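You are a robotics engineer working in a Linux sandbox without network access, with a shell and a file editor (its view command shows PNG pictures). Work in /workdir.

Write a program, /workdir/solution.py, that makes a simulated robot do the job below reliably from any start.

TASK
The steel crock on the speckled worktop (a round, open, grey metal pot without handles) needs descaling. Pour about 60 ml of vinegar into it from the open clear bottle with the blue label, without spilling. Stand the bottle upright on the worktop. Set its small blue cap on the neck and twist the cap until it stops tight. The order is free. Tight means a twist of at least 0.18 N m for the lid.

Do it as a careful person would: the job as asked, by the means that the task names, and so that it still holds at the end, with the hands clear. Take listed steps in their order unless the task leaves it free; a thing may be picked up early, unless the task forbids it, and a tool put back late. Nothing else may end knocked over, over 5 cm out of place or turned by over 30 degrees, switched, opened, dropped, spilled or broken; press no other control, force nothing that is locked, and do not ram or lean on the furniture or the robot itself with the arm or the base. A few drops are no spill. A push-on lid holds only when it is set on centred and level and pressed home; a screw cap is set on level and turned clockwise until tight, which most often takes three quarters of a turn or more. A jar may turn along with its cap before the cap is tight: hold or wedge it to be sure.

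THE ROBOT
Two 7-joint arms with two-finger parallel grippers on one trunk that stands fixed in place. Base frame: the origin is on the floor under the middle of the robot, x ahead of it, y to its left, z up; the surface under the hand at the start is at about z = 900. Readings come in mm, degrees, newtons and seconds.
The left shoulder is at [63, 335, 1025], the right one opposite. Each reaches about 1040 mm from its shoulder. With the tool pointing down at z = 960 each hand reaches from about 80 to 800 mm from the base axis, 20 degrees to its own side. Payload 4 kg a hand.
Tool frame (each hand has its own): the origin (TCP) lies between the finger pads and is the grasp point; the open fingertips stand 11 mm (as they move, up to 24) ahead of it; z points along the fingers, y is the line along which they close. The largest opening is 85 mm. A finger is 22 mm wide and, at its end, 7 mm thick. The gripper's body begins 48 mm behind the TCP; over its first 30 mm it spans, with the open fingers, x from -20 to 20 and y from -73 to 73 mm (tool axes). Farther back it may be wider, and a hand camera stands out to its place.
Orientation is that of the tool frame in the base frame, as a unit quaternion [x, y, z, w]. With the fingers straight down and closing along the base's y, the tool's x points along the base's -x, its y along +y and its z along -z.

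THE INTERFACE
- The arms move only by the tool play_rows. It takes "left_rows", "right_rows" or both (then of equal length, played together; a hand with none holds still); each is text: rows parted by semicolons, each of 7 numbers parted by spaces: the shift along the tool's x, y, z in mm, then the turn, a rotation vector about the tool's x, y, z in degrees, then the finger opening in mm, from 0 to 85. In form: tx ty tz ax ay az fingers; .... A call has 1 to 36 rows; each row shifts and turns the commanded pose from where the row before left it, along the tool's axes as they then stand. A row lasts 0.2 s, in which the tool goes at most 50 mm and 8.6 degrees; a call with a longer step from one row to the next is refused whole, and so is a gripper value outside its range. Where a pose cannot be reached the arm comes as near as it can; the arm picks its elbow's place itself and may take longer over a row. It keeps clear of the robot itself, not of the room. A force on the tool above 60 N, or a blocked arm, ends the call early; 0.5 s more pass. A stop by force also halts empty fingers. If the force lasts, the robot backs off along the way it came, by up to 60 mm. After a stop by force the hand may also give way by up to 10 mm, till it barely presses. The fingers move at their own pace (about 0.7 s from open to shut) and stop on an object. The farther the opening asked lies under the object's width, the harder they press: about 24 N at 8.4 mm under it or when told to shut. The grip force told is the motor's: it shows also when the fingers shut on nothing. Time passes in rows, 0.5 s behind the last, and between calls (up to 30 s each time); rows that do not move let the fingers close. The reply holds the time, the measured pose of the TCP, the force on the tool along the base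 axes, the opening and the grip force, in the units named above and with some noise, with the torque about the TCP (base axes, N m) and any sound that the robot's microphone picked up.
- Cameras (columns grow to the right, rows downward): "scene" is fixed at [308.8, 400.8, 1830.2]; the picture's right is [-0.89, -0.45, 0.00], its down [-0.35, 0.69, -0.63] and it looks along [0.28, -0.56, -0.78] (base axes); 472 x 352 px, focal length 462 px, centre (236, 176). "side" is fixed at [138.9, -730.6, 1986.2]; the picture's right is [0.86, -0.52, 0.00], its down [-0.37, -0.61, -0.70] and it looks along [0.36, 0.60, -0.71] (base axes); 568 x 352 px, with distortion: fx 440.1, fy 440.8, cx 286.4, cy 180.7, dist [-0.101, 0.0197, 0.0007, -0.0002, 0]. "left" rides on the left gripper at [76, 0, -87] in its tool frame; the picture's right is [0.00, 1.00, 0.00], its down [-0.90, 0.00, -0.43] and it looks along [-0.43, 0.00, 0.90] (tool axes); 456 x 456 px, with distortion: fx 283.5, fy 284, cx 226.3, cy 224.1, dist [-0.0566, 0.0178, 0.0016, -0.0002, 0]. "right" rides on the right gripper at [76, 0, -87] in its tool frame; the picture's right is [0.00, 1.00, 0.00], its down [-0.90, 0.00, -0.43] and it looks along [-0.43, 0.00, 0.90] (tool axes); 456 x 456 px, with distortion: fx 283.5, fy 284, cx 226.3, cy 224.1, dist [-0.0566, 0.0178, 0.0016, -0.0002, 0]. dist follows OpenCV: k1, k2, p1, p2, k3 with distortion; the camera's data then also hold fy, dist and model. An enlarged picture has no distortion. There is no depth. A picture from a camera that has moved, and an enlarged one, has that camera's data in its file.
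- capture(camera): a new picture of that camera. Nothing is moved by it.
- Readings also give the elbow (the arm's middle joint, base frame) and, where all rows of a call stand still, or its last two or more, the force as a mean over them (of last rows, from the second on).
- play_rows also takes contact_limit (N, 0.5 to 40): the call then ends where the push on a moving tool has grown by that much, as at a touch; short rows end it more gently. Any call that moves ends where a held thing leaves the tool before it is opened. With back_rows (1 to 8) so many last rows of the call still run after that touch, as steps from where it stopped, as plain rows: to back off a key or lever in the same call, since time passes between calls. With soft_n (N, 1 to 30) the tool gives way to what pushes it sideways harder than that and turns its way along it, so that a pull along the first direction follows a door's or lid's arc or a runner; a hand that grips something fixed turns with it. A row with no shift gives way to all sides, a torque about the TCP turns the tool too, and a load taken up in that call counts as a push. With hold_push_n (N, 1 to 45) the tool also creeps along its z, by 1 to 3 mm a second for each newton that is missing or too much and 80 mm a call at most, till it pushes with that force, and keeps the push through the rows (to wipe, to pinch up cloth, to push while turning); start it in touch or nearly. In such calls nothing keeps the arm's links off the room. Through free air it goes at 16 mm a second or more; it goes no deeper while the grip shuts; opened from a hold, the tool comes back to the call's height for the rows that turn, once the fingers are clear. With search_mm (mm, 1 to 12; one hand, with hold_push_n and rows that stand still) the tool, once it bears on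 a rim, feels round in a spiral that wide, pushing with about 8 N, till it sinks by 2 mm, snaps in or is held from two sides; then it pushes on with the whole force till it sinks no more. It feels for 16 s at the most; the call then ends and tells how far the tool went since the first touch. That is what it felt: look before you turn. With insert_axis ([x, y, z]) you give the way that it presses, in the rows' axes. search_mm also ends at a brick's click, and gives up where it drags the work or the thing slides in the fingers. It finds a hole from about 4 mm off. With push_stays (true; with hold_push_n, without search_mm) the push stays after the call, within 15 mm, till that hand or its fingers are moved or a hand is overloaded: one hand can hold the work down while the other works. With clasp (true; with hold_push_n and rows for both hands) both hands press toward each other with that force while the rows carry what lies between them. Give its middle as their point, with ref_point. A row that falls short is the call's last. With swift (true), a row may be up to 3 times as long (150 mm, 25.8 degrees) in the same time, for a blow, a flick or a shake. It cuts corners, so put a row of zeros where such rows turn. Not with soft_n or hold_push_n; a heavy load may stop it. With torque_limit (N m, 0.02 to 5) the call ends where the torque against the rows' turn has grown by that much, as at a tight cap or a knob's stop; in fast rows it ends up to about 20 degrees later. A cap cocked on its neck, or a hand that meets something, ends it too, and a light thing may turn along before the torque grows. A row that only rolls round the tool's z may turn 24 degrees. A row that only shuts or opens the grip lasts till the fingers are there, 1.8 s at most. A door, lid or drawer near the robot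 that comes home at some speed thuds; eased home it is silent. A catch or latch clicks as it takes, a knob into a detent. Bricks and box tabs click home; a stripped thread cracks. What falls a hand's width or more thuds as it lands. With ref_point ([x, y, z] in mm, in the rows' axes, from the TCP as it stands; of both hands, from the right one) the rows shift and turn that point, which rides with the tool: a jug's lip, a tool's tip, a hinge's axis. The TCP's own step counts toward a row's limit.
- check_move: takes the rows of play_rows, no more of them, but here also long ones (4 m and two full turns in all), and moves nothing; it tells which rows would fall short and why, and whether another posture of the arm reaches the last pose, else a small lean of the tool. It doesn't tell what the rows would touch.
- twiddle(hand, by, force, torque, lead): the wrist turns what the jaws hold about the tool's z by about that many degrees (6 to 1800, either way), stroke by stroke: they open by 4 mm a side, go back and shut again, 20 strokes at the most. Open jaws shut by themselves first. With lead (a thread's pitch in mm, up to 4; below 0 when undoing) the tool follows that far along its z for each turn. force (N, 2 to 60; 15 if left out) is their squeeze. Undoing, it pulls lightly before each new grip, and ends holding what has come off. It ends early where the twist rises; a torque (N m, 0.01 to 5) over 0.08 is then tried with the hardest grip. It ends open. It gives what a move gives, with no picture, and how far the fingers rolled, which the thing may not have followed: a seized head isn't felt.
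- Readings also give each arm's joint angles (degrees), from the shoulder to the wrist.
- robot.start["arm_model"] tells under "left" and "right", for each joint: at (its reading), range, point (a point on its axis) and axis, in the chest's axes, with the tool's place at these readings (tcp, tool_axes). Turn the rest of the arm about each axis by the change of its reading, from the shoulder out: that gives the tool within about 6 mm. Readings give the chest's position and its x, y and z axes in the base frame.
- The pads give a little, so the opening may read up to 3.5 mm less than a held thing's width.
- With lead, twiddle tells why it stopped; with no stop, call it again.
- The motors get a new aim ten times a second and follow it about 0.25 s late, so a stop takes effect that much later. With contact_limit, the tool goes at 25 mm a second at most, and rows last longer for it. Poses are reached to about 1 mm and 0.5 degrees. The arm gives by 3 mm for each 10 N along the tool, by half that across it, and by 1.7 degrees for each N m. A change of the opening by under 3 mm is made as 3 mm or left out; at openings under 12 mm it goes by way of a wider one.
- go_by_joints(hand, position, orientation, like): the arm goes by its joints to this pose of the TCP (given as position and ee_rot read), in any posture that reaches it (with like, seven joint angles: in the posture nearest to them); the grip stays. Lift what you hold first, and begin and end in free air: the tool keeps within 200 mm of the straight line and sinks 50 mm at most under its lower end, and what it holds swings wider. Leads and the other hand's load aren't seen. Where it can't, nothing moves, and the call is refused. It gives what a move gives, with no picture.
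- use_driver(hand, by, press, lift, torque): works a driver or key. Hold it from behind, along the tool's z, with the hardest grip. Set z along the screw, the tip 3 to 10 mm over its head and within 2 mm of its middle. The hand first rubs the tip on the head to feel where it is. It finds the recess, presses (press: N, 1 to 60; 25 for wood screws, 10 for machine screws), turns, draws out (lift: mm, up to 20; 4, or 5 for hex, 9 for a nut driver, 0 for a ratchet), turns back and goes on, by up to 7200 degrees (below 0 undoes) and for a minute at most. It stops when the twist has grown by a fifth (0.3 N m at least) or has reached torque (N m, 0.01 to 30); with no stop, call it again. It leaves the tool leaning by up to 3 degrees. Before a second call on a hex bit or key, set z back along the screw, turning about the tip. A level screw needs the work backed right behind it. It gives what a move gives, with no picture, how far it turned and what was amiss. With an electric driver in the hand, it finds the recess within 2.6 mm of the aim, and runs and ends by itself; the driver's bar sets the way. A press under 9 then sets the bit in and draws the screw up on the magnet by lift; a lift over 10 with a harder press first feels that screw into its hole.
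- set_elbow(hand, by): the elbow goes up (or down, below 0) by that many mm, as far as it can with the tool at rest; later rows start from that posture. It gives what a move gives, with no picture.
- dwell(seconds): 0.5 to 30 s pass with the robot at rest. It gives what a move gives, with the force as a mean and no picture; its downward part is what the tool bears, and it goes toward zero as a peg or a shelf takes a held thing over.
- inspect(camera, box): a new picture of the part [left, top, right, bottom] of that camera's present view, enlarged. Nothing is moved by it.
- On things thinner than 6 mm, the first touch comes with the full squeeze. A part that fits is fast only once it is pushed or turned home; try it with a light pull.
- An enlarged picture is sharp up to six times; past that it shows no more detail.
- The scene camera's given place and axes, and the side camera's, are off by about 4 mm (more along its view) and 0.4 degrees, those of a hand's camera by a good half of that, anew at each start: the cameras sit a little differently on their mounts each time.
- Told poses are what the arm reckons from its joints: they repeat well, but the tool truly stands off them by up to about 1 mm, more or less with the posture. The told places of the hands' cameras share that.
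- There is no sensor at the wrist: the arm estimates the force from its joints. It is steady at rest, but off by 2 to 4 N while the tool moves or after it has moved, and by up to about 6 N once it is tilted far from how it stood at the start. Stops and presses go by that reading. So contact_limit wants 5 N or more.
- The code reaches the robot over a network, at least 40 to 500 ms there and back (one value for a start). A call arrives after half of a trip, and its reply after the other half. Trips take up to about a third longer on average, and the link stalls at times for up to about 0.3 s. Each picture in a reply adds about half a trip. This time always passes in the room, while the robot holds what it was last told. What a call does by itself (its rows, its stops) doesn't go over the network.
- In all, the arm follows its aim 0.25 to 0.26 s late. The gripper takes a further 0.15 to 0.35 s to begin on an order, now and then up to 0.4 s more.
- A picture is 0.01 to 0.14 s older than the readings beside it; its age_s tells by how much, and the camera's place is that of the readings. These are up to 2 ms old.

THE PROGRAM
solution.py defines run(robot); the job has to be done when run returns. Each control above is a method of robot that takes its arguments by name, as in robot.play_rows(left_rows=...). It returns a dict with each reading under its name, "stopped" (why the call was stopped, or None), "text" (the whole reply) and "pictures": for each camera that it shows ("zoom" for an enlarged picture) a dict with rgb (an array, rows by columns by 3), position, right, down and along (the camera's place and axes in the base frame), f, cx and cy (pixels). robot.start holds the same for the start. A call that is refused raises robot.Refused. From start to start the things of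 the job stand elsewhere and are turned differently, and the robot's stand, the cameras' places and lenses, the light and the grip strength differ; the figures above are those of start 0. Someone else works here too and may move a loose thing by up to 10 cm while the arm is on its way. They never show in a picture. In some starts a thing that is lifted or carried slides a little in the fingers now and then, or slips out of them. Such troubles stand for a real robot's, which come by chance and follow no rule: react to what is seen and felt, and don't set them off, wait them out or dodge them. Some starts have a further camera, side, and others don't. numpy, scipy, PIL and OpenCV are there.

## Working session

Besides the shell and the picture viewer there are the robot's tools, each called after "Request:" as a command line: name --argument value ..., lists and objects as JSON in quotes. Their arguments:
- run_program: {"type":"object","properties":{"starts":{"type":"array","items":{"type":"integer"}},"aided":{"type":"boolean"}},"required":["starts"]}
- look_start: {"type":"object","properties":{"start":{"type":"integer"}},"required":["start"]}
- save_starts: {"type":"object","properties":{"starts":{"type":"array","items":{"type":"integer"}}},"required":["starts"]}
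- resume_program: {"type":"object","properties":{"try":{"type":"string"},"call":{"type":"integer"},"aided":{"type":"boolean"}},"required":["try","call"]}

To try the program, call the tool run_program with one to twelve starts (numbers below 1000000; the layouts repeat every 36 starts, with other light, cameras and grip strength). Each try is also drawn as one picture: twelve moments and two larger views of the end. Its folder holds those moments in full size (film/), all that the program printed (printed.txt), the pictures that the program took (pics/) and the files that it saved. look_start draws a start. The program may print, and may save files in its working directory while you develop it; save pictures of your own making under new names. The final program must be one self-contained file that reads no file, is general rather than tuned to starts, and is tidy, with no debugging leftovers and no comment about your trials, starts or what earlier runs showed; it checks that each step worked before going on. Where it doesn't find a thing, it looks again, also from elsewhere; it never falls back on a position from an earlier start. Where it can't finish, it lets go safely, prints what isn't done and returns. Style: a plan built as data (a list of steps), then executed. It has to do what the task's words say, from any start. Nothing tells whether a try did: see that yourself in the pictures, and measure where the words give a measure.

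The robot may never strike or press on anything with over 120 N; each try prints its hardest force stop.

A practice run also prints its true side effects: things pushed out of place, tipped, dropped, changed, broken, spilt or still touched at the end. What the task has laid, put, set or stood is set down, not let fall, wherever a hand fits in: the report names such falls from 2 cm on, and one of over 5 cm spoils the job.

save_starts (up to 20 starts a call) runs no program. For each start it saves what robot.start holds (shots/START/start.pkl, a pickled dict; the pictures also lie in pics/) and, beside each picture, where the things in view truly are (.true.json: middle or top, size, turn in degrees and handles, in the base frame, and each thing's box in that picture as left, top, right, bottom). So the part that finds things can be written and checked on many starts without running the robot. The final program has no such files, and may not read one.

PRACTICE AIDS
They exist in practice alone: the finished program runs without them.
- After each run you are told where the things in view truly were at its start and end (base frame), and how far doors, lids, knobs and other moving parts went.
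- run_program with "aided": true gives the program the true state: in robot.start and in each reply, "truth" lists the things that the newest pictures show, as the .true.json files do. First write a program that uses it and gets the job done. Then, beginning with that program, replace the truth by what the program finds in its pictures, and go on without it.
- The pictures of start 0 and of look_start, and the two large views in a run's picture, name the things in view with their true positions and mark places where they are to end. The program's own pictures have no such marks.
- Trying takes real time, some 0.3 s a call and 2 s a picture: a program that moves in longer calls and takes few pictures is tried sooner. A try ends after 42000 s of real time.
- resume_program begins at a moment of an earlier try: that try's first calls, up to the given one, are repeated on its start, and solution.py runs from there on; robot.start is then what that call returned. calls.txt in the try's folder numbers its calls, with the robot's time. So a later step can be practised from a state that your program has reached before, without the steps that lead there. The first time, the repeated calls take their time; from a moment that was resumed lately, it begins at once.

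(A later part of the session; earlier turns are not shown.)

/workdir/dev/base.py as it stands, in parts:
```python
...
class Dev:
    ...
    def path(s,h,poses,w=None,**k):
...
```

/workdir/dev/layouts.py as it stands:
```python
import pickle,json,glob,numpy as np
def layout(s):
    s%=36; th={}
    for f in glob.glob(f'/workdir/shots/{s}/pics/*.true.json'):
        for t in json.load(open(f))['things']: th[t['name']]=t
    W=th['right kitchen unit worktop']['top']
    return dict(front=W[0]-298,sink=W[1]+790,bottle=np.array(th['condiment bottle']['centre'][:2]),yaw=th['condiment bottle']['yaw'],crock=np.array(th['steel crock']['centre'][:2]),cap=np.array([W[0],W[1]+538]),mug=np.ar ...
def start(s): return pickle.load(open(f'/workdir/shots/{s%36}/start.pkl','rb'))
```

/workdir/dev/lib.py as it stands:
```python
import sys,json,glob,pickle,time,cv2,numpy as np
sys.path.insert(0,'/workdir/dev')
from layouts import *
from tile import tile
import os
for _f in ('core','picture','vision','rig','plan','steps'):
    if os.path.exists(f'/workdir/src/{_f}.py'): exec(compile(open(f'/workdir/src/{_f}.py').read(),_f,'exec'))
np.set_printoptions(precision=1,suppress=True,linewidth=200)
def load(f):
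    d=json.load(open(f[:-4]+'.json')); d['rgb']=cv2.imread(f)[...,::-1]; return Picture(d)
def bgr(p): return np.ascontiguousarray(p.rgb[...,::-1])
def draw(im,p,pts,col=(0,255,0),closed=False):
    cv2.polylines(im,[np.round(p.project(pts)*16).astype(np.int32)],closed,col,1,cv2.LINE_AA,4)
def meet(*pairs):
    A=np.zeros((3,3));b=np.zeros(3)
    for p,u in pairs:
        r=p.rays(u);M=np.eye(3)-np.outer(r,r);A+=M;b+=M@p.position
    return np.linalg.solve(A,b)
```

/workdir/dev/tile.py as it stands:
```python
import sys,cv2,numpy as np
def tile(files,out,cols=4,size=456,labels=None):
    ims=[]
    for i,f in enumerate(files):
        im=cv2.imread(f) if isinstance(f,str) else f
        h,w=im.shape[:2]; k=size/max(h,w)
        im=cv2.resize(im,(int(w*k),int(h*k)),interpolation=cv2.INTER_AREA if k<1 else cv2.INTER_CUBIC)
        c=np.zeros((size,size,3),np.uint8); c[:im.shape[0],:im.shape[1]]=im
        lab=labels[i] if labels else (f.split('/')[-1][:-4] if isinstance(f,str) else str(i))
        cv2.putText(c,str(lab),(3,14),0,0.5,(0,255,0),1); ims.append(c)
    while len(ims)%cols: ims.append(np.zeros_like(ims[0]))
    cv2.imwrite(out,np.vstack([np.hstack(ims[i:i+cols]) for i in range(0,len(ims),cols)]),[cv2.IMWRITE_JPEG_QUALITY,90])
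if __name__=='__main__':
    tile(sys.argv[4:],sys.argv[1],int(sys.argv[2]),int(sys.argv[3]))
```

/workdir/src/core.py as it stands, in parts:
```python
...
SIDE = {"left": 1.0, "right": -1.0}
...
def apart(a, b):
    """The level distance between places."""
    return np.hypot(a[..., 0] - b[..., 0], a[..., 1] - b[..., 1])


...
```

```bash
cd /workdir; cat > dev/slips2.py <<'E'
import sys,glob; sys.path.insert(0,'/workdir/dev')
from lib import *
for r in sorted(sum((glob.glob('/workdir/runs/'+a+'*') for a in sys.argv[1:]),[])):
    try: L=pickle.load(open(r+'/log.pkl','rb'))
    except Exception: continue
    if not isinstance(L,list): continue
    last={}; v0=None; out=[]; since={}
    for i,e in enumerate(L):
        n,k,v=e[:3]
        if not isinstance(v,dict): continue
        T={t['name']:t for t in v.get('truth') or []}
        if 'left_position' in v: v0=v
        if v0 is None: continue
        for h in SIDE:
            p=np.array(v0[h+'_position']); A=Rotation.from_quat(v0[h+'_ee_rot']).as_matrix(); w=v0[h+'_width']
            for name,lo,hi in (('condiment bottle',45,55),('lid',25,34)):
                if name not in T: continue
                d=A.T@(T[name]['centre']-p); held=lo<w<hi and v0[h+'_grasp_force']>5 and np.linalg.norm(d)<70
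                gone=(h,name) in last and h+'_rows' in k and float(k[h+'_rows'].split()[-1])==0 and not held
                if (h,name) in last and (gone or held and np.linalg.norm(d-last[h,name][0])>4.5):
                    d0,p0=last[h,name]; roll=np.degrees(np.arcsin(A[2,1]))
                    out.append(f"  {i+1} +{v0['t']-since[h,name]:.0f}s {name[:3]} {'OUT' if gone else '   '} {A@(d-d0)} tilt {T[name]['tilt']} z {p0[2]:.0f}>{p[2]:.0f} moved {apart(p,p0):.0f} roll {roll:.0f} w {w} Fz {v0[h+'_ft_force'][2]} {'stop' if v.get('stopped') else ''}")
                if held:
                    if (h,name) not in last: since[h,name]=v0['t']
                    last[h,name]=d,p
                else: last.pop((h,name),None)
    if out: print(r.split('/')[-1]); print('\n'.join(out))
E
python dev/slips2.py 00 01 2>&1 | cut -c1-130
```

```text
006_start25
  9 +5s con OUT [ -0.2   0.5 -80.2] tilt 0 z 966>1046 moved 1 roll 0 w 30.9 Fz 0.4 stop
007_start25
  5 +4s con     [ -0.8   1.1 -22. ] tilt 0 z 966>1125 moved 1 roll 0 w 51.9 Fz -4.8 
  6 +10s con     [ 5.1 -8.2 -8.8] tilt 59 z 1125>1123 moved 0 roll 0 w 50.4 Fz -3.9 
  9 +14s con OUT [  57.3   30.1 -114.7] tilt 90 z 1123>1044 moved 128 roll 39 w 0.0 Fz 0.6 stop
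008_start25
  10 +2s con     [ -0.1   0.9 -51.2] tilt 1 z 961>1012 moved 2 roll -0 w 46.5 Fz 2.9 
010_start25
  12 +7s con OUT [  0.2   1.1 -50.5] tilt 0 z 966>1016 moved 1 roll -0 w 44.4 Fz 4.3 
  19 +3s con OUT [ -0.5   0.7 -49.2] tilt 0 z 966>1015 moved 1 roll -0 w 44.7 Fz 1.1 
  26 +3s con OUT [  0.4   1.3 -51.2] tilt 0 z 965>1016 moved 0 roll -0 w 43.5 Fz 4.3 
010_start97
  12 +6s con     [ -1.    1.7 -29.3] tilt 0 z 965>1016 moved 1 roll 0 w 51.6 Fz -4.8 
  24 +44s con     [-4.6 -1.6 -0.6] tilt 64 z 1045>1045 moved 1 roll 65 w 50.1 Fz -4.9 
013_start0
  14 +5s con     [ -0.5  -0.3 -35.5] tilt 0 z 958>993 moved 0 roll -0 w 51.1 Fz 1.2 
014_start11284
  17 +13s con     [-4.5 -2.4 -0.4] tilt 82 z 993>1048 moved 17 roll 78 w 50.4 Fz -3.5 
  25 +44s con     [-6.1 -4.6  4.1] tilt 121 z 1090>1089 moved 2 roll 54 w 50.4 Fz -2.1 
014_start35976
  16 +8s con     [ 13.5   0.6 -25.3] tilt 0 z 993>983 moved 73 roll -0 w 51.2 Fz 24.0 
  18 +10s con     [-1.2  0.4  4.3] tilt 1 z 983>981 moved 0 roll -0 w 51.2 Fz -3.3 stop
014_start396
  39 +70s con     [ 0.3 20.1 -0.7] tilt 26 z 958>958 moved 1 roll -0 w 50.8 Fz -0.2 stop
014_start90037
  26 +41s con     [-3.3 -4.6  3.5] tilt 122 z 1089>1089 moved 1 roll 54 w 50.3 Fz -2.5 
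015_start1124
  30 +18s con     [-0.4  1.9 -8.3] tilt 3 z 993>993 moved 235 roll 0 w 50.4 Fz -5.8 
015_start1473
  31 +23s con     [-0.5  2.6 -9.7] tilt 5 z 993>993 moved 392 roll -0 w 50.5 Fz -2.6 
015_start1510
  28 +9s con     [ -6.7 -10.1  -6.7] tilt 59 z 993>1023 moved 17 roll 58 w 50.5 Fz -2.6 
017_start2314
  39 +3s con     [ -3.    0.8 -33. ] tilt 3 z 958>992 moved 2 roll 0 w 51.5 Fz -2.6 
  57 +3s con     [ -1.5   0.1 -32.9] tilt 0 z 958>994 moved 2 roll 0 w 50.4 Fz -6.2 
  74 +3s con     [  1.3   0.2 -35.2] tilt 0 z 957>994 moved 2 roll 0 w 50.4 Fz -6.3 
017_start2355
  86 +67s con     [-0.3  1.1 -4.6] tilt 1 z 995>995 moved 294 roll 0 w 50.4 Fz -3.4 
017_start2435
  44 +2s con     [ -0.4   0.4 -20. ] tilt 0 z 958>992 moved 0 roll -0 w 51.6 Fz -3.5 
  90 +49s con     [-0.2  0.  -4.7] tilt 2 z 995>1002 moved 286 roll 0 w 50.4 Fz -3.6 
  110 +2s lid OUT [ 13.9  21.9 -43.9] tilt 0 z 927>971 moved 2 roll 0 w 0.0 Fz 1.1 stop
018_start2713
  48 +12s con     [-4.  -3.1 -3. ] tilt 59 z 992>1023 moved 16 roll 59 w 50.5 Fz -2.4 
  51 +22s con     [ 3.6 -5.7 -0.1] tilt 99 z 1050>1080 moved 9 roll 75 w 50.5 Fz -3.6 
  96 +2s con     [  0.4   0.  -19. ] tilt 0 z 958>992 moved 1 roll 0 w 50.5 Fz -1.7 
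  98 +7s con     [ -3.1   2.1 -34.9] tilt 1 z 992>1012 moved 1 roll -0 w 46.0 Fz 3.0 
019_start3030
  37 +2s con     [ -0.3  -0.6 -28.7] tilt 1 z 959>992 moved 1 roll 0 w 52.0 Fz -4.5 
019_start3105
  79 +5s lid OUT [ -26.8   25.  -147. ] tilt 90 z 970>1078 moved 104 roll -0 w 0.0 Fz -0.3 stop
019_start3256
  80 +4s lid OUT [  71.1    7.1 -136. ] tilt 0 z 970>1060 moved 88 roll -0 w 0.0 Fz 0.2 stop
019_start3369
  46 +5s con     [  0.9   2.1 -35. ] tilt 8 z 993>995 moved 119 roll 0 w 52.7 Fz 3.5 
```

```bash
cd /workdir; ls; wc -l src/*.py; cat build.sh
```

```text
bak
build.sh
dev
mont.py
pics
runs
shots
solution.py
src
start0
summ.py
v
  397 src/core.py
   82 src/picture.py
   84 src/plan.py
  108 src/rig.py
  543 src/steps.py
  186 src/vision.py
 1400 total
#!/bin/sh
cd /workdir; cat src/core.py src/picture.py src/vision.py src/rig.py src/plan.py src/steps.py "$@" > solution.py
```

```bash
cd /workdir; cat src/steps.py
```

```text
# ---------------------------------------------------------------- what is known of the room

Looks = namedtuple("Looks", "height radius sure again")


class Scene:
    """Where the things stand, and the ways to look for them."""

    # A close-up's middle and radius; the score that finds a thing, and the one that confirms it.
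    LOOKS = {"bottle": Looks(115, 110, 0.55, 0.45), "crock": Looks(115, 130, 0.55, 0.4), "cap": Looks(9, 55, 0.6, 0.4)}
    # Which camera, how far to its own side, and the x and y that it looks at.
    SURVEY = [("right", 520, 430, -520), ("left", 60, 430, 60), ("right", 330, 430, -330),
              ("left", 170, 720, 170), ("right", 170, 720, -170)]

    def __init__(self, rig):
        self.rig, self.worktop = rig, None
        self.place, self.missing = {}, set(SIZE)

    def room(self, hand, without=(), avoid=None, floor=TOP):
        """What this hand has to keep clear of; `avoid` are balls that stand for the other arm."""
        front, sink, clutter = (self.worktop.front, self.worktop.sink, self.worktop.clutter) if self.worktop else (270, 150, [])
        things = [(*foot[:2], SIZE[name][0] + 8 * (name == "crock"), SIZE[name][1])
                  for name, foot in self.place.items() if name not in without]
        return Room(front, sink, things + clutter, avoid or self.rig.balls(OTHER[hand]), floor)

    def balls(self, *names):
        """Balls that cover these things."""
        cover = {"bottle": {15: 34, 45: 34, 75: 34, 110: 32, 140: 26, 170: 22}, "crock": {15: 70, 60: 70, 110: 70}, "cap": {8: 24}}
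        return [(self.place[name] + np.outer(list(cover[name]), UP), np.array(list(cover[name].values())))
                for name in names if name in self.place]

    def candidates(self, hand, name, picture):
        """Where a thing may be: where it last was, then wherever the whole picture suggests."""
        if name not in self.missing:
            yield self.place[name]
        picture = (picture or self.rig.capture(hand)).hiding(self.balls("bottle") if name == "cap" else [])
        yield from (foot for foot, score in guesses(picture, name, (600, -100), (330, 600), 2) if score > 0.2)

    def sight(self, hand, name, picture=None):
        """Whether this hand's camera shows the thing from where it is; its place is kept."""
        looks, confirmed = self.LOOKS[name], False
        for guess in self.candidates(hand, name, picture):
            middle, (centres, radii) = guess + UP * looks.height, self.rig.balls(OTHER[hand])
            close_up = self.rig.close_up(hand, middle, looks.radius)
            nearer = (centres - middle) @ (close_up.position - middle) > 0
            for foot, score in guesses(close_up.hiding([(centres[nearer], radii[nearer])]), name, guess, (24, 24), 1):
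                if score > looks.sure:
                    self.place[name] = foot
                    self.missing.discard(name)
                    return True
                confirmed |= name not in self.missing and score > looks.again and apart(foot, self.place[name]) < 20
        return confirmed

    def swing(self, hand, q):
        return self.rig.swing(hand, q, self.room(hand, floor=TOP + BOTTLE_H))

    def look_from(self, hand, sides, target, avoid=None, in_the_way=None):
        """Point this hand's camera at a target, from about one of these distances to its own side."""
        rig, room = self.rig, self.room(hand, avoid=avoid, floor=TOP + BOTTLE_H)
        view = plan_view(rig.arm[hand], rig.joints(hand), sides, target, room, in_the_way or rig.balls(OTHER[hand]))
        return view is not None and self.swing(hand, view["posture"])

    def survey(self):
        """Look over the whole worktop for the things, its edges and whatever else stands on it."""
        pictures = []
        for hand, *view in [(hand,) for hand in SIDE] + self.SURVEY:
            if not view or self.look_from(hand, view[:1], at_height(view[1:], TOP)):
                pictures.append(self.rig.capture(hand))
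                for name in SIZE:
                    if name in self.missing:
                        self.sight(hand, name, pictures[-1])
        return pictures

    def search(self, name, hands, avoid=None):
        """Look for a thing from other places until it shows."""
        for side in 330, 520, 130:
            for hand in hands:
                targets = [(720, SIDE[hand] * side / 2), (450, SIDE[hand] * side * 0.8)]
                for target in [self.place[name]] if name in self.place else targets:
                    target = at_height(target, TOP + SIZE[name][1])
                    if self.look_from(hand, [side], target, avoid) and self.sight(hand, name):
                        return True
        self.missing.add(name)
        return False

    def spots(self, also=()):
        """Bare places on the worktop, well inside its edges, that the bottle could stand on."""
        spots = at_height([(self.worktop.front + x, y) for x in range(65, 300, 40) for y in range(-480, 300, 50)], TOP)
        spots = np.vstack([spots, *also])
        bare = self.worktop.room_at(spots[:, :2]) > 50
        for name, foot in self.place.items():
            bare &= name == "bottle" or apart(spots, foot) > SIZE[name][0] + 70
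        return spots[bare]


# ---------------------------------------------------------------- the job

class Job:
    """The steps of the job, and the state that they share."""

    def __init__(self, robot):
        self.rig = Rig(robot)
        self.scene = Scene(self.rig)
        self.holder, self.helper = SIDE
        self.mishaps = Counter()
        self.way_out = {hand: [] for hand in SIDE}
        self.grip = self.label = self.stood_at = None
        self.levels, self.surface, self.poured = [], None, False
        self.pour_route = self.stand_route = None
        self.cap_route = self.cap_held = None
        self.seated = False

    # -- both hands

    def withdraw(self, hand):
        """Open the hand and take it back the way that it came."""
        way, self.way_out[hand] = self.way_out[hand], []
        if way:
            self.rig.fingers(hand, OPEN if hand == self.holder else CAP_OPEN)
            self.rig.slide(hand, *way, shift=18)

    def free_hands(self):
        """Put down what the hands hold and take them clear."""
        if self.cap_held is not None and self.rig.holds(self.helper, CAP_R):
            self.put_cap_back()
        self.cap_held = None
        self.withdraw(self.helper)
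        if self.grip and self.rig.holds(self.holder, BOTTLE_R):
            self.put_bottle_down()
        self.grip = None
        self.withdraw(self.holder)

    def find_things(self):
        scene = self.scene
        self.free_hands()
        if not scene.worktop:
            pictures = scene.survey()
            scene.worktop = Worktop([picture.hiding(scene.balls(*SIZE)) for picture in pictures])
        for name in SIZE:
            if name in scene.missing and not scene.search(name, SIDE) and name != "cap":
                raise Failed(f"the {name} is not to be seen")

    # -- the bottle

    def held(self):
        """The holder's routes, beginning where it is now."""
        return Routes(self.rig.arm[self.holder], self.rig.joints(self.holder))

    def swept(self, route):
        """Balls that cover the holder's arm now and along a route."""
        centres, radii = self.rig.arm[self.holder].balls(np.vstack([route["trace"], self.rig.joints(self.holder)]), OPEN)
        return centres.reshape(-1, 3), np.tile(radii, len(centres)) + 30

    def watch_crock(self, route):
        """Put the helper off the holder's route, where the tilted bottle will hide the least of the crock."""
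        posture = route.get("ready", route["trace"][-1])
        centres, radii = self.rig.arm[self.holder].balls(posture, 2 * BOTTLE_R, Grip().balls())
        rim = self.scene.place["crock"] + UP * CROCK_H
        return self.scene.look_from(self.helper, [530, 330, 130], rim, self.swept(route), (centres[0], radii))

    def choose_holder(self):
        """The route of the hand that can best take the bottle and pour."""
        scene, options = self.scene, []
        for hand in SIDE:
            shoulder = self.rig.arm[OTHER[hand]].point[:2], np.full(2, 70.0)
            room, free = scene.room(hand, avoid=shoulder), scene.room(hand, ["bottle"], shoulder)
            routes = plan_grasp(self.rig.arm[hand], scene.place["bottle"], room, free).best(40)
            route = (routes if self.poured else plan_pour(routes, Grip(), scene.place["crock"], free)).winner()
            if route:
                options.append((route["worth"] - 0.3 * self.mishaps[hand], hand, route))
        if not options:
            raise Failed("neither hand has a free way to take the bottle and pour")
        _, self.holder, route = max(options, key=lambda option: option[0])
        self.helper = OTHER[self.holder]
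        return route

    def look_at_bottle(self, planned):
        if not self.scene.sight(self.holder, "bottle"):
            self.scene.missing.add("bottle")
            raise Failed("the bottle is not where it was")
        if apart(self.scene.place["bottle"], planned) > 20:
            raise Failed("the bottle stands elsewhere now")

    def close_on_bottle(self, yaw):
        """From before the standing bottle: look again, slide round it and shut the fingers."""
        rig, hand, planned = self.rig, self.holder, self.scene.place["bottle"]
        far, near, *_ = Grip().approach(planned, yaw)
        self.way_out[hand] = [far]
        rig.move(hand, near)
        self.look_at_bottle(planned)
        far, near, before, round_it = Grip().approach(self.scene.place["bottle"], yaw)
        self.way_out[hand] = [before, near, far]
        rig.move(hand, before, round_it, shift=15)
        rig.fingers(hand, SHUT)
        if not rig.holds(hand, BOTTLE_R):
            raise Failed("the fingers did not shut on the bottle")

    def check_grip(self):
        """Follow a slide of the upright bottle by its label, and note what shows of its level."""
        p, axes = self.rig.pose(self.holder)
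        foot = p + axes @ Grip().point(0.0)
        picture = self.rig.close_up(self.holder, foot + UP * 90, 43)
        shift, score = label_shift(picture, foot)
        if score > 0.25:
            self.label = shift if self.label is None else self.label
            self.grip = Grip(GRIP_HEIGHT + self.label - shift)
        self.levels.append(level_scores(picture, p + axes @ self.grip.point(0.0)))
        if not -8 < self.grip.height - GRIP_HEIGHT < 18:
            raise Failed("the bottle slid in the fingers")

    def carry(self, *goals, shift=15, turn=4):
        """Move the held bottle, keeping track of it even if it is lost on the way."""
        try:
            self.rig.move(self.holder, *goals, shift=shift, turn=turn)
        finally:
            p, axes = self.rig.pose(self.holder)
            self.scene.place["bottle"] = at_height(p, TOP)
            way = Grip().approach(p, bearing(axes[:, 2]))[-2::-1]
            self.way_out[self.holder] = [(at_height(point, max(point[2], p[2])), level) for point, level in way]
        if not self.rig.holds(self.holder, BOTTLE_R):
            raise Failed("the bottle slipped out of the fingers")

    def take_bottle(self):
        rig, scene = self.rig, self.scene
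        route, planned = self.choose_holder(), scene.place["bottle"]
        rig.fingers(self.holder, OPEN)
        if not (self.watch_crock(route) and scene.swing(self.holder, route["posture"])):
            self.mishaps[self.holder] += 1
            raise Failed("there is no free way to the bottle")
        self.look_at_bottle(planned)
        self.close_on_bottle(route["grasp_yaw"])
        self.grip, self.label, self.stood_at = Grip(), None, scene.place["bottle"]
        self.check_grip()
        self.carry(self.grip.upright(self.stood_at, route["grasp_yaw"], LOW_LIFT), shift=8)
        self.check_grip()

    def check_crock(self):
        scene, route = self.scene, self.pour_route
        if not (scene.sight(self.helper, "crock") or scene.search("crock", [self.helper], self.swept(route))):
            raise Failed("the crock is not to be seen")
        if apart(scene.place["crock"], route["crock"]) > 20:
            raise Failed("the crock stands elsewhere now", "carry the bottle to the crock")

    def carry_to_crock(self):
        """Bring the bottle upright beside the crock, looking at the crock on the way."""
        if self.poured:
            return
        crock, room = self.scene.place["crock"], self.scene.room(self.holder, ["bottle"])
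        route = plan_pour(self.held(), self.grip, crock, room).winner()
        if not route:
            raise Failed("there is no free way to pour with this grip")
        self.pour_route = {**route, "crock": crock}
        beside = self.grip.beside(crock, route["yaw"], route["side"])
        start, end = self.grip.carry(*self.rig.pose(self.holder), beside, route["yaw"], route["lift"])
        legs = steps_for(*start, *end, 150, 180)
        for leg in range(legs):
            self.check_crock()
            self.carry(between(*start, *end, leg / legs), between(*start, *end, (leg + 1) / legs))
        self.check_grip()

    def tip(self, full_tilt, last_tilt):
        """Tilt the bottle over the crock, slowly from where it begins to run, and bring it upright again."""
        yaw, side = self.pour_route["yaw"], self.pour_route["side"]
        first, last = self.grip.roll_for(full_tilt - 6), min(self.grip.roll_for(last_tilt), FULL_ROLL)

        def rolled(start, end):
            return [self.grip.pouring(self.scene.place["crock"], yaw, side, roll) for roll in np.linspace(start, end, 4)]

        lift = HIGH_LIFT
        try:
            self.carry(rolled(READY_ROLL, first)[0])
            self.check_crock()
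            lift = LOW_LIFT
            self.carry(*rolled(READY_ROLL, first)[1:], turn=2.5)
            self.carry(*rolled(first, last)[1:], turn=0.6)
            for _ in range(2):
                self.rig.call("dwell", seconds=3.5)
            self.carry(*rolled(last, READY_ROLL)[1:])
        finally:
            self.carry(self.grip.upright(self.grip.beside(self.pour_route["crock"], yaw, side), yaw, lift))

    def pour(self):
        """Tilt the bottle as far as leaves 60 ml less in it, and see that its level has gone down."""
        if self.poured:
            return
        level, clear = self.surface = self.surface or find_surface(np.mean(self.levels, 0))
        full = np.interp(level, *ML_BY_LEVEL)
        for further in 0, 2:
            self.tip(np.interp(full, *TILT_BY_ML), np.interp(full - WANTED_ML, *TILT_BY_ML) + further)
            self.poured = True
            self.check_grip()
            if self.levels[-1][np.abs(LEVELS - level) < 5].max() < 0.5 * clear:
                return
            self.poured = False
        raise Failed("the level in the bottle has not gone down")

    def set_down(self, route):
        """Carry the bottle to the route's spot, lower it until the worktop bears it, and let go."""
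        rig, hand, spot, yaw = self.rig, self.holder, at_height(route["spot"], TOP), route["yaw"]
        self.carry(*self.grip.carry(*rig.pose(hand), spot, yaw, route["lift"]), self.grip.upright(spot, yaw, LOW_LIFT))
        heights = [rig.pose(hand)[0][2]]
        while len(heights) < 3 or heights[-2] - heights[-1] > 3:
            if not rig.slide(hand, self.grip.upright(spot, yaw, -25), shift=2, contact_limit=6):
                raise Failed("nothing bears the bottle")
            heights.append(rig.pose(hand)[0][2])
            if heights[-1] < TOP + self.grip.height + 3:
                break
        self.grip = None
        far, near, before, _ = Grip().approach(spot, yaw)
        self.way_out[hand] = [before, near, far]
        rig.fingers(hand, OPEN)

    def put_bottle_down(self):
        """Stand the bottle on the nearest bare place."""
        here = self.scene.place["bottle"]
        spots = np.vstack([self.scene.spots([here]), self.stood_at])
        spots[:, 2] = apart(spots, here) / 150
        route = plan_set_down(self.held(), self.grip, spots, self.scene.room(self.holder, ["bottle"])).winner()
        yaw = bearing(self.rig.pose(self.holder)[1][:, 2])
        self.set_down(route or {"spot": here if self.scene.worktop.room_at([here[:2]]) > 30 else self.stood_at,
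                                "yaw": yaw, "lift": LOW_LIFT})

    def plan_cap(self, bottle, holding):
        """The helper's route with the cap, while the holder, in this posture, steadies the bottle."""
        centres, radii = self.rig.arm[self.holder].balls(holding, 2 * BOTTLE_R)
        room = self.scene.room(self.helper, ["bottle", "cap"], (centres[0], radii))
        room.cylinders.append((*bottle[:2], BOTTLE_R, BOTTLE_H))
        routes = plan_fetch(self.rig.arm[self.helper], self.scene.place["cap"], room).best(60)
        wrist = len(Arm.LINKS) + 2
        room = self.scene.room(self.helper, ["bottle", "cap"], (centres[0, :wrist], radii[:wrist]))
        return plan_twist(routes, bottle, room).winner()

    def choose_place(self):
        """Find a place for the bottle where the helper can reach both the cap and the neck."""
        scene = self.scene
        scene.sight(self.helper, "cap")
        spots = np.vstack([scene.spots(), self.stood_at])
        reach = apart(spots, self.rig.arm[self.helper].point[0])
        spots[:, 2] = np.maximum(reach - 540, 0) / 300 + apart(spots, scene.place["bottle"]) / 1200
        routes = plan_set_down(self.held(), self.grip, spots, scene.room(self.holder, ["bottle"]))
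        options = []
        while len(routes) and len(options) < (5 if any(worth > 1.6 for worth, _ in options) else 14):
            route = routes.winner()
            with_cap = self.plan_cap(route["spot"], route["holding"]) if "cap" in scene.place else route
            options.append((route["worth"] + (with_cap["worth"] if with_cap else -3), route))
            routes.keep(apart(routes["spot"], route["spot"]) + np.abs(routes["yaw"] - route["yaw"]) > 60)
        if not options:
            self.mishaps[self.holder] += 1
            raise Failed("there is no free way to a place for the bottle")
        self.stand_route = max(options, key=lambda option: option[0])[1]

    def stand_bottle(self):
        self.set_down(self.stand_route)

    def steady_bottle(self):
        yaw = bearing(self.rig.pose(self.holder)[1][:, 2])
        self.rig.move(self.holder, self.way_out[self.holder][0], shift=15)
        self.close_on_bottle(yaw)

    # -- the cap

    def cap_at(self, guess):
        """Where the helper's camera shows the cap, near a guess and at its height."""
        return fit(self.rig.close_up(self.helper, guess + UP * 9, 36), "cap", guess, (8, 8, 0), 2)[0]

    def cap_in_hand(self):
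        """Where the held cap is by the way that it was taken, and how far off that it shows."""
        p, axes = self.rig.pose(self.helper)
        foot = p + axes @ self.cap_held
        return foot, self.cap_at(foot) - foot

    def check_cap(self):
        if not self.rig.holds(self.helper, CAP_R):
            self.cap_held = None
            raise Failed("the cap is not in the fingers")

    def look_at_cap(self, planned):
        if not self.scene.sight(self.helper, "cap"):
            self.scene.missing.add("cap")
            raise Failed("the cap is not where it was")
        if apart(self.scene.place["cap"], planned) > 20:
            raise Failed("the cap lies elsewhere now")
        return self.scene.place["cap"]

    def take_cap(self):
        rig, scene, hand = self.rig, self.scene, self.helper
        if self.seated or self.cap_held is not None and rig.holds(hand, CAP_R):
            return
        self.withdraw(hand)
        if "cap" in scene.missing and not scene.search("cap", [hand]):
            raise Failed("the cap is not to be seen", "find the things")
        planned = scene.place["cap"]
        route = self.cap_route = self.plan_cap(scene.place["bottle"], rig.joints(self.holder))
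        if not route:
            self.mishaps[self.holder] += 1
            raise Failed("there is no free way with the cap", "find the things")
        rig.fingers(hand, CAP_OPEN)
        if not scene.swing(hand, route["posture"]):
            raise Failed("there is no free way to the cap")
        p, axes = pinching(self.look_at_cap(planned), route["yaw"], route["pitch"])
        self.way_out[hand] = [(p + UP * CAP_HOVER, axes), (route["above"], axes)]
        rig.move(hand, (p + UP * CAP_HOVER, axes), shift=20)
        cap = self.look_at_cap(planned)
        p, axes = pinching(cap, route["yaw"], route["pitch"])
        rig.move(hand, (p + UP * 22, axes), shift=10)
        rig.slide(hand, (p, axes), shift=4, contact_limit=8)
        rig.fingers(hand, SHUT)
        self.check_cap()
        p, axes = rig.pose(hand)
        self.cap_held = axes.T @ (self.cap_at(cap) - p)
        rig.move(hand, self.way_out[hand][0], shift=8)
        self.check_cap()
        self.way_out[hand] = self.way_out[hand][1:]
        rig.move(hand, *self.way_out[hand], shift=15)
        self.check_cap()

    def put_cap_back(self):
        rig, hand, route = self.rig, self.helper, self.cap_route
        p, axes = pinching(self.scene.place["cap"], route["yaw"], route["pitch"])
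        rig.slide(hand, *self.way_out[hand], (route["above"], axes), (p + UP * 20, axes), shift=15)
        rig.slide(hand, (p - UP * 3, axes), shift=2, contact_limit=6)
        self.way_out[hand] = [(p + UP * CAP_HOVER, axes), (route["above"], axes)]

    def seat_cap(self):
        """Line the cap up with the ring on the neck, and let it feel its way down onto the thread."""
        rig, hand, route, bottle = self.rig, self.helper, self.cap_route, self.scene.place["bottle"]
        if self.seated:
            return
        over, axes = over_ring(bottle, route["neck_yaw"], route["pitch"])
        p, now = rig.pose(hand)
        self.way_out[hand] = [(over, axes)]
        rig.move(hand, (at_height(p, over[2]), now), (over, axes), shift=15)
        self.check_cap()
        # A cap that seems shifted may have slid sideways or upward, so each try believes another share.
        tries, off = self.mishaps["seat"], self.cap_in_hand()[1]
        neck, score = fit(rig.close_up(hand, bottle + UP * RING_HIGH, 45), "bottle", bottle, (16, 16, 0), 2)
        aim = (neck if score > 0.3 else bottle) - off * (0.5, 0.0, 1.0)[tries % 3] + heading(120.0 * tries) * 3 * (tries > 2)
        rig.move(hand, *[(at_height(aim, TOP + CAP_ON_RIM + gap) - axes @ self.cap_held, axes) for gap in (22, 10)], shift=8)
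        rig.play(hand, [rig.pose(hand)] * 2, hold_push_n=6, search_mm=4, insert_axis=(axes.T @ -UP).tolist())
        sunk = -rig.now.get(f"the {hand} tool went since the first touch", [0, 0, 0])[2]
        self.check_cap()
        foot, off = self.cap_in_hand()
        gap = abs(foot[2] - TOP - CAP_SEATED)
        if not (8 < sunk < 16 and gap < 9 or gap < 4 and np.linalg.norm(off) < 2.5):
            self.mishaps["seat"] += 1
            raise Failed("the cap did not sink onto the neck")
        self.seated, self.cap_held = True, None
        self.scene.place.pop("cap")

    def cap_on_neck(self, hand, score):
        """Where the cap shows on the neck, and how well."""
        foot = self.scene.place["bottle"] + UP * CAP_SEATED
        return fit(self.rig.close_up(hand, foot + UP * 5, 45), "cap", foot, (14, 14, 0), 2, score)

    def find_cap_axis(self):
        """Look at the cap from both ends of a stroke, so that the camera's own error drops out."""
        rig, hand, yaw = self.rig, self.helper, self.cap_route["neck_yaw"]
        rig.fingers(hand, CAP_OPEN)
        p, axes = rig.pose(hand)
        rig.move(hand, (at_height(p, TOP + CAP_SEATED + 40), axes), shift=8)
        seen = []
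        for turn in 0, STROKE:
            rig.move(hand, pinching(self.scene.place["bottle"] + UP * (CAP_SEATED + 15), yaw + turn), turn=8)
            seen.append(self.cap_on_neck(hand, capped_score)[0])
        return (seen[0] + seen[1]) / 2 + np.cross(UP, seen[1] - seen[0]) / (2 * np.tan(np.radians(STROKE / 2)))

    def stroke(self, foot, by, pace, torque):
        """Grip the cap anew and turn it clockwise; gives the angle, and whether the twist ended it."""
        rig, hand, yaw = self.rig, self.helper, self.cap_route["neck_yaw"] + STROKE
        rig.fingers(hand, CAP_LOOSE)
        rig.move(hand, pinching(foot, yaw), shift=8, turn=8)
        rig.fingers(hand, SHUT)
        if not rig.holds(hand, CAP_R):
            self.seated = False
            self.scene.missing.add("cap")
            raise Failed("the cap is not on the neck", "take the cap")
        p, axes = rig.pose(hand)
        poses = [(p, tool_axes(yaw - angle, 90.0)) for angle in np.arange(pace, by + 1, pace)]
        stopped = rig.play(hand, poses, hold_push_n=4, torque_limit=torque)
        return turn_between(axes, rig.pose(hand)[1])[2], "torque" in (stopped or "")

    def tighten_cap(self):
        """Turn until the twist stops the wrist, and stops it again at once with a fresh grip."""
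        foot, turned, was_stopped = self.find_cap_axis(), 0.0, False
        for _ in range(9):
            angle, stopped = self.stroke(foot, STROKE, 8, 0.35)
            turned += angle
            if stopped and was_stopped and angle < 30:
                break
            was_stopped = stopped
        else:
            raise Failed("the cap turns without getting tight")
        self.stroke(foot, 12, 1.5, 0.5)

    def let_go(self):
        self.withdraw(self.helper)
        self.withdraw(self.holder)
        if self.cap_on_neck(self.holder, cap_score)[1] < 0.35:
            raise Failed("the capped bottle does not show where it stood")


Step = namedtuple("Step", "name do tries back")

PLAN = [
    Step("find the things", Job.find_things, 2, "find the things"),
    Step("take the bottle", Job.take_bottle, 8, "find the things"),
    Step("carry the bottle to the crock", Job.carry_to_crock, 6, "find the things"),
    Step("choose a place for the bottle", Job.choose_place, 3, "find the things"),
    Step("pour 60 ml into the crock", Job.pour, 5, "find the things"),
    Step("stand the bottle on the worktop", Job.stand_bottle, 5, "find the things"),
    Step("steady the bottle", Job.steady_bottle, 3, "find the things"),
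    Step("take the cap", Job.take_cap, 8, "take the cap"),
    Step("set the cap on the neck", Job.seat_cap, 6, "take the cap"),
    Step("twist the cap tight", Job.tighten_cap, 3, "twist the cap tight"),
    Step("let go", Job.let_go, 1, "let go"),
]


def run(robot):
    job, names, failures = Job(robot), [step.name for step in PLAN], Counter()
    index = reached = 0
    while index < len(PLAN):
        step = PLAN[index]
        try:
            step.do(job)
            index += 1
            reached = max(reached, index)
        except Failed as failure:
            print(f"{step.name}: {failure}")
            failures[step.name] += 1
            if failures[step.name] >= step.tries:
                break
            index = names.index(failure.back or step.back)
    else:
        print("Done.")
        return
    try:
        job.free_hands()
    except Failed as failure:
        print(f"letting go: {failure}")
    print("Not done:", "; ".join(names[reached:]))
```

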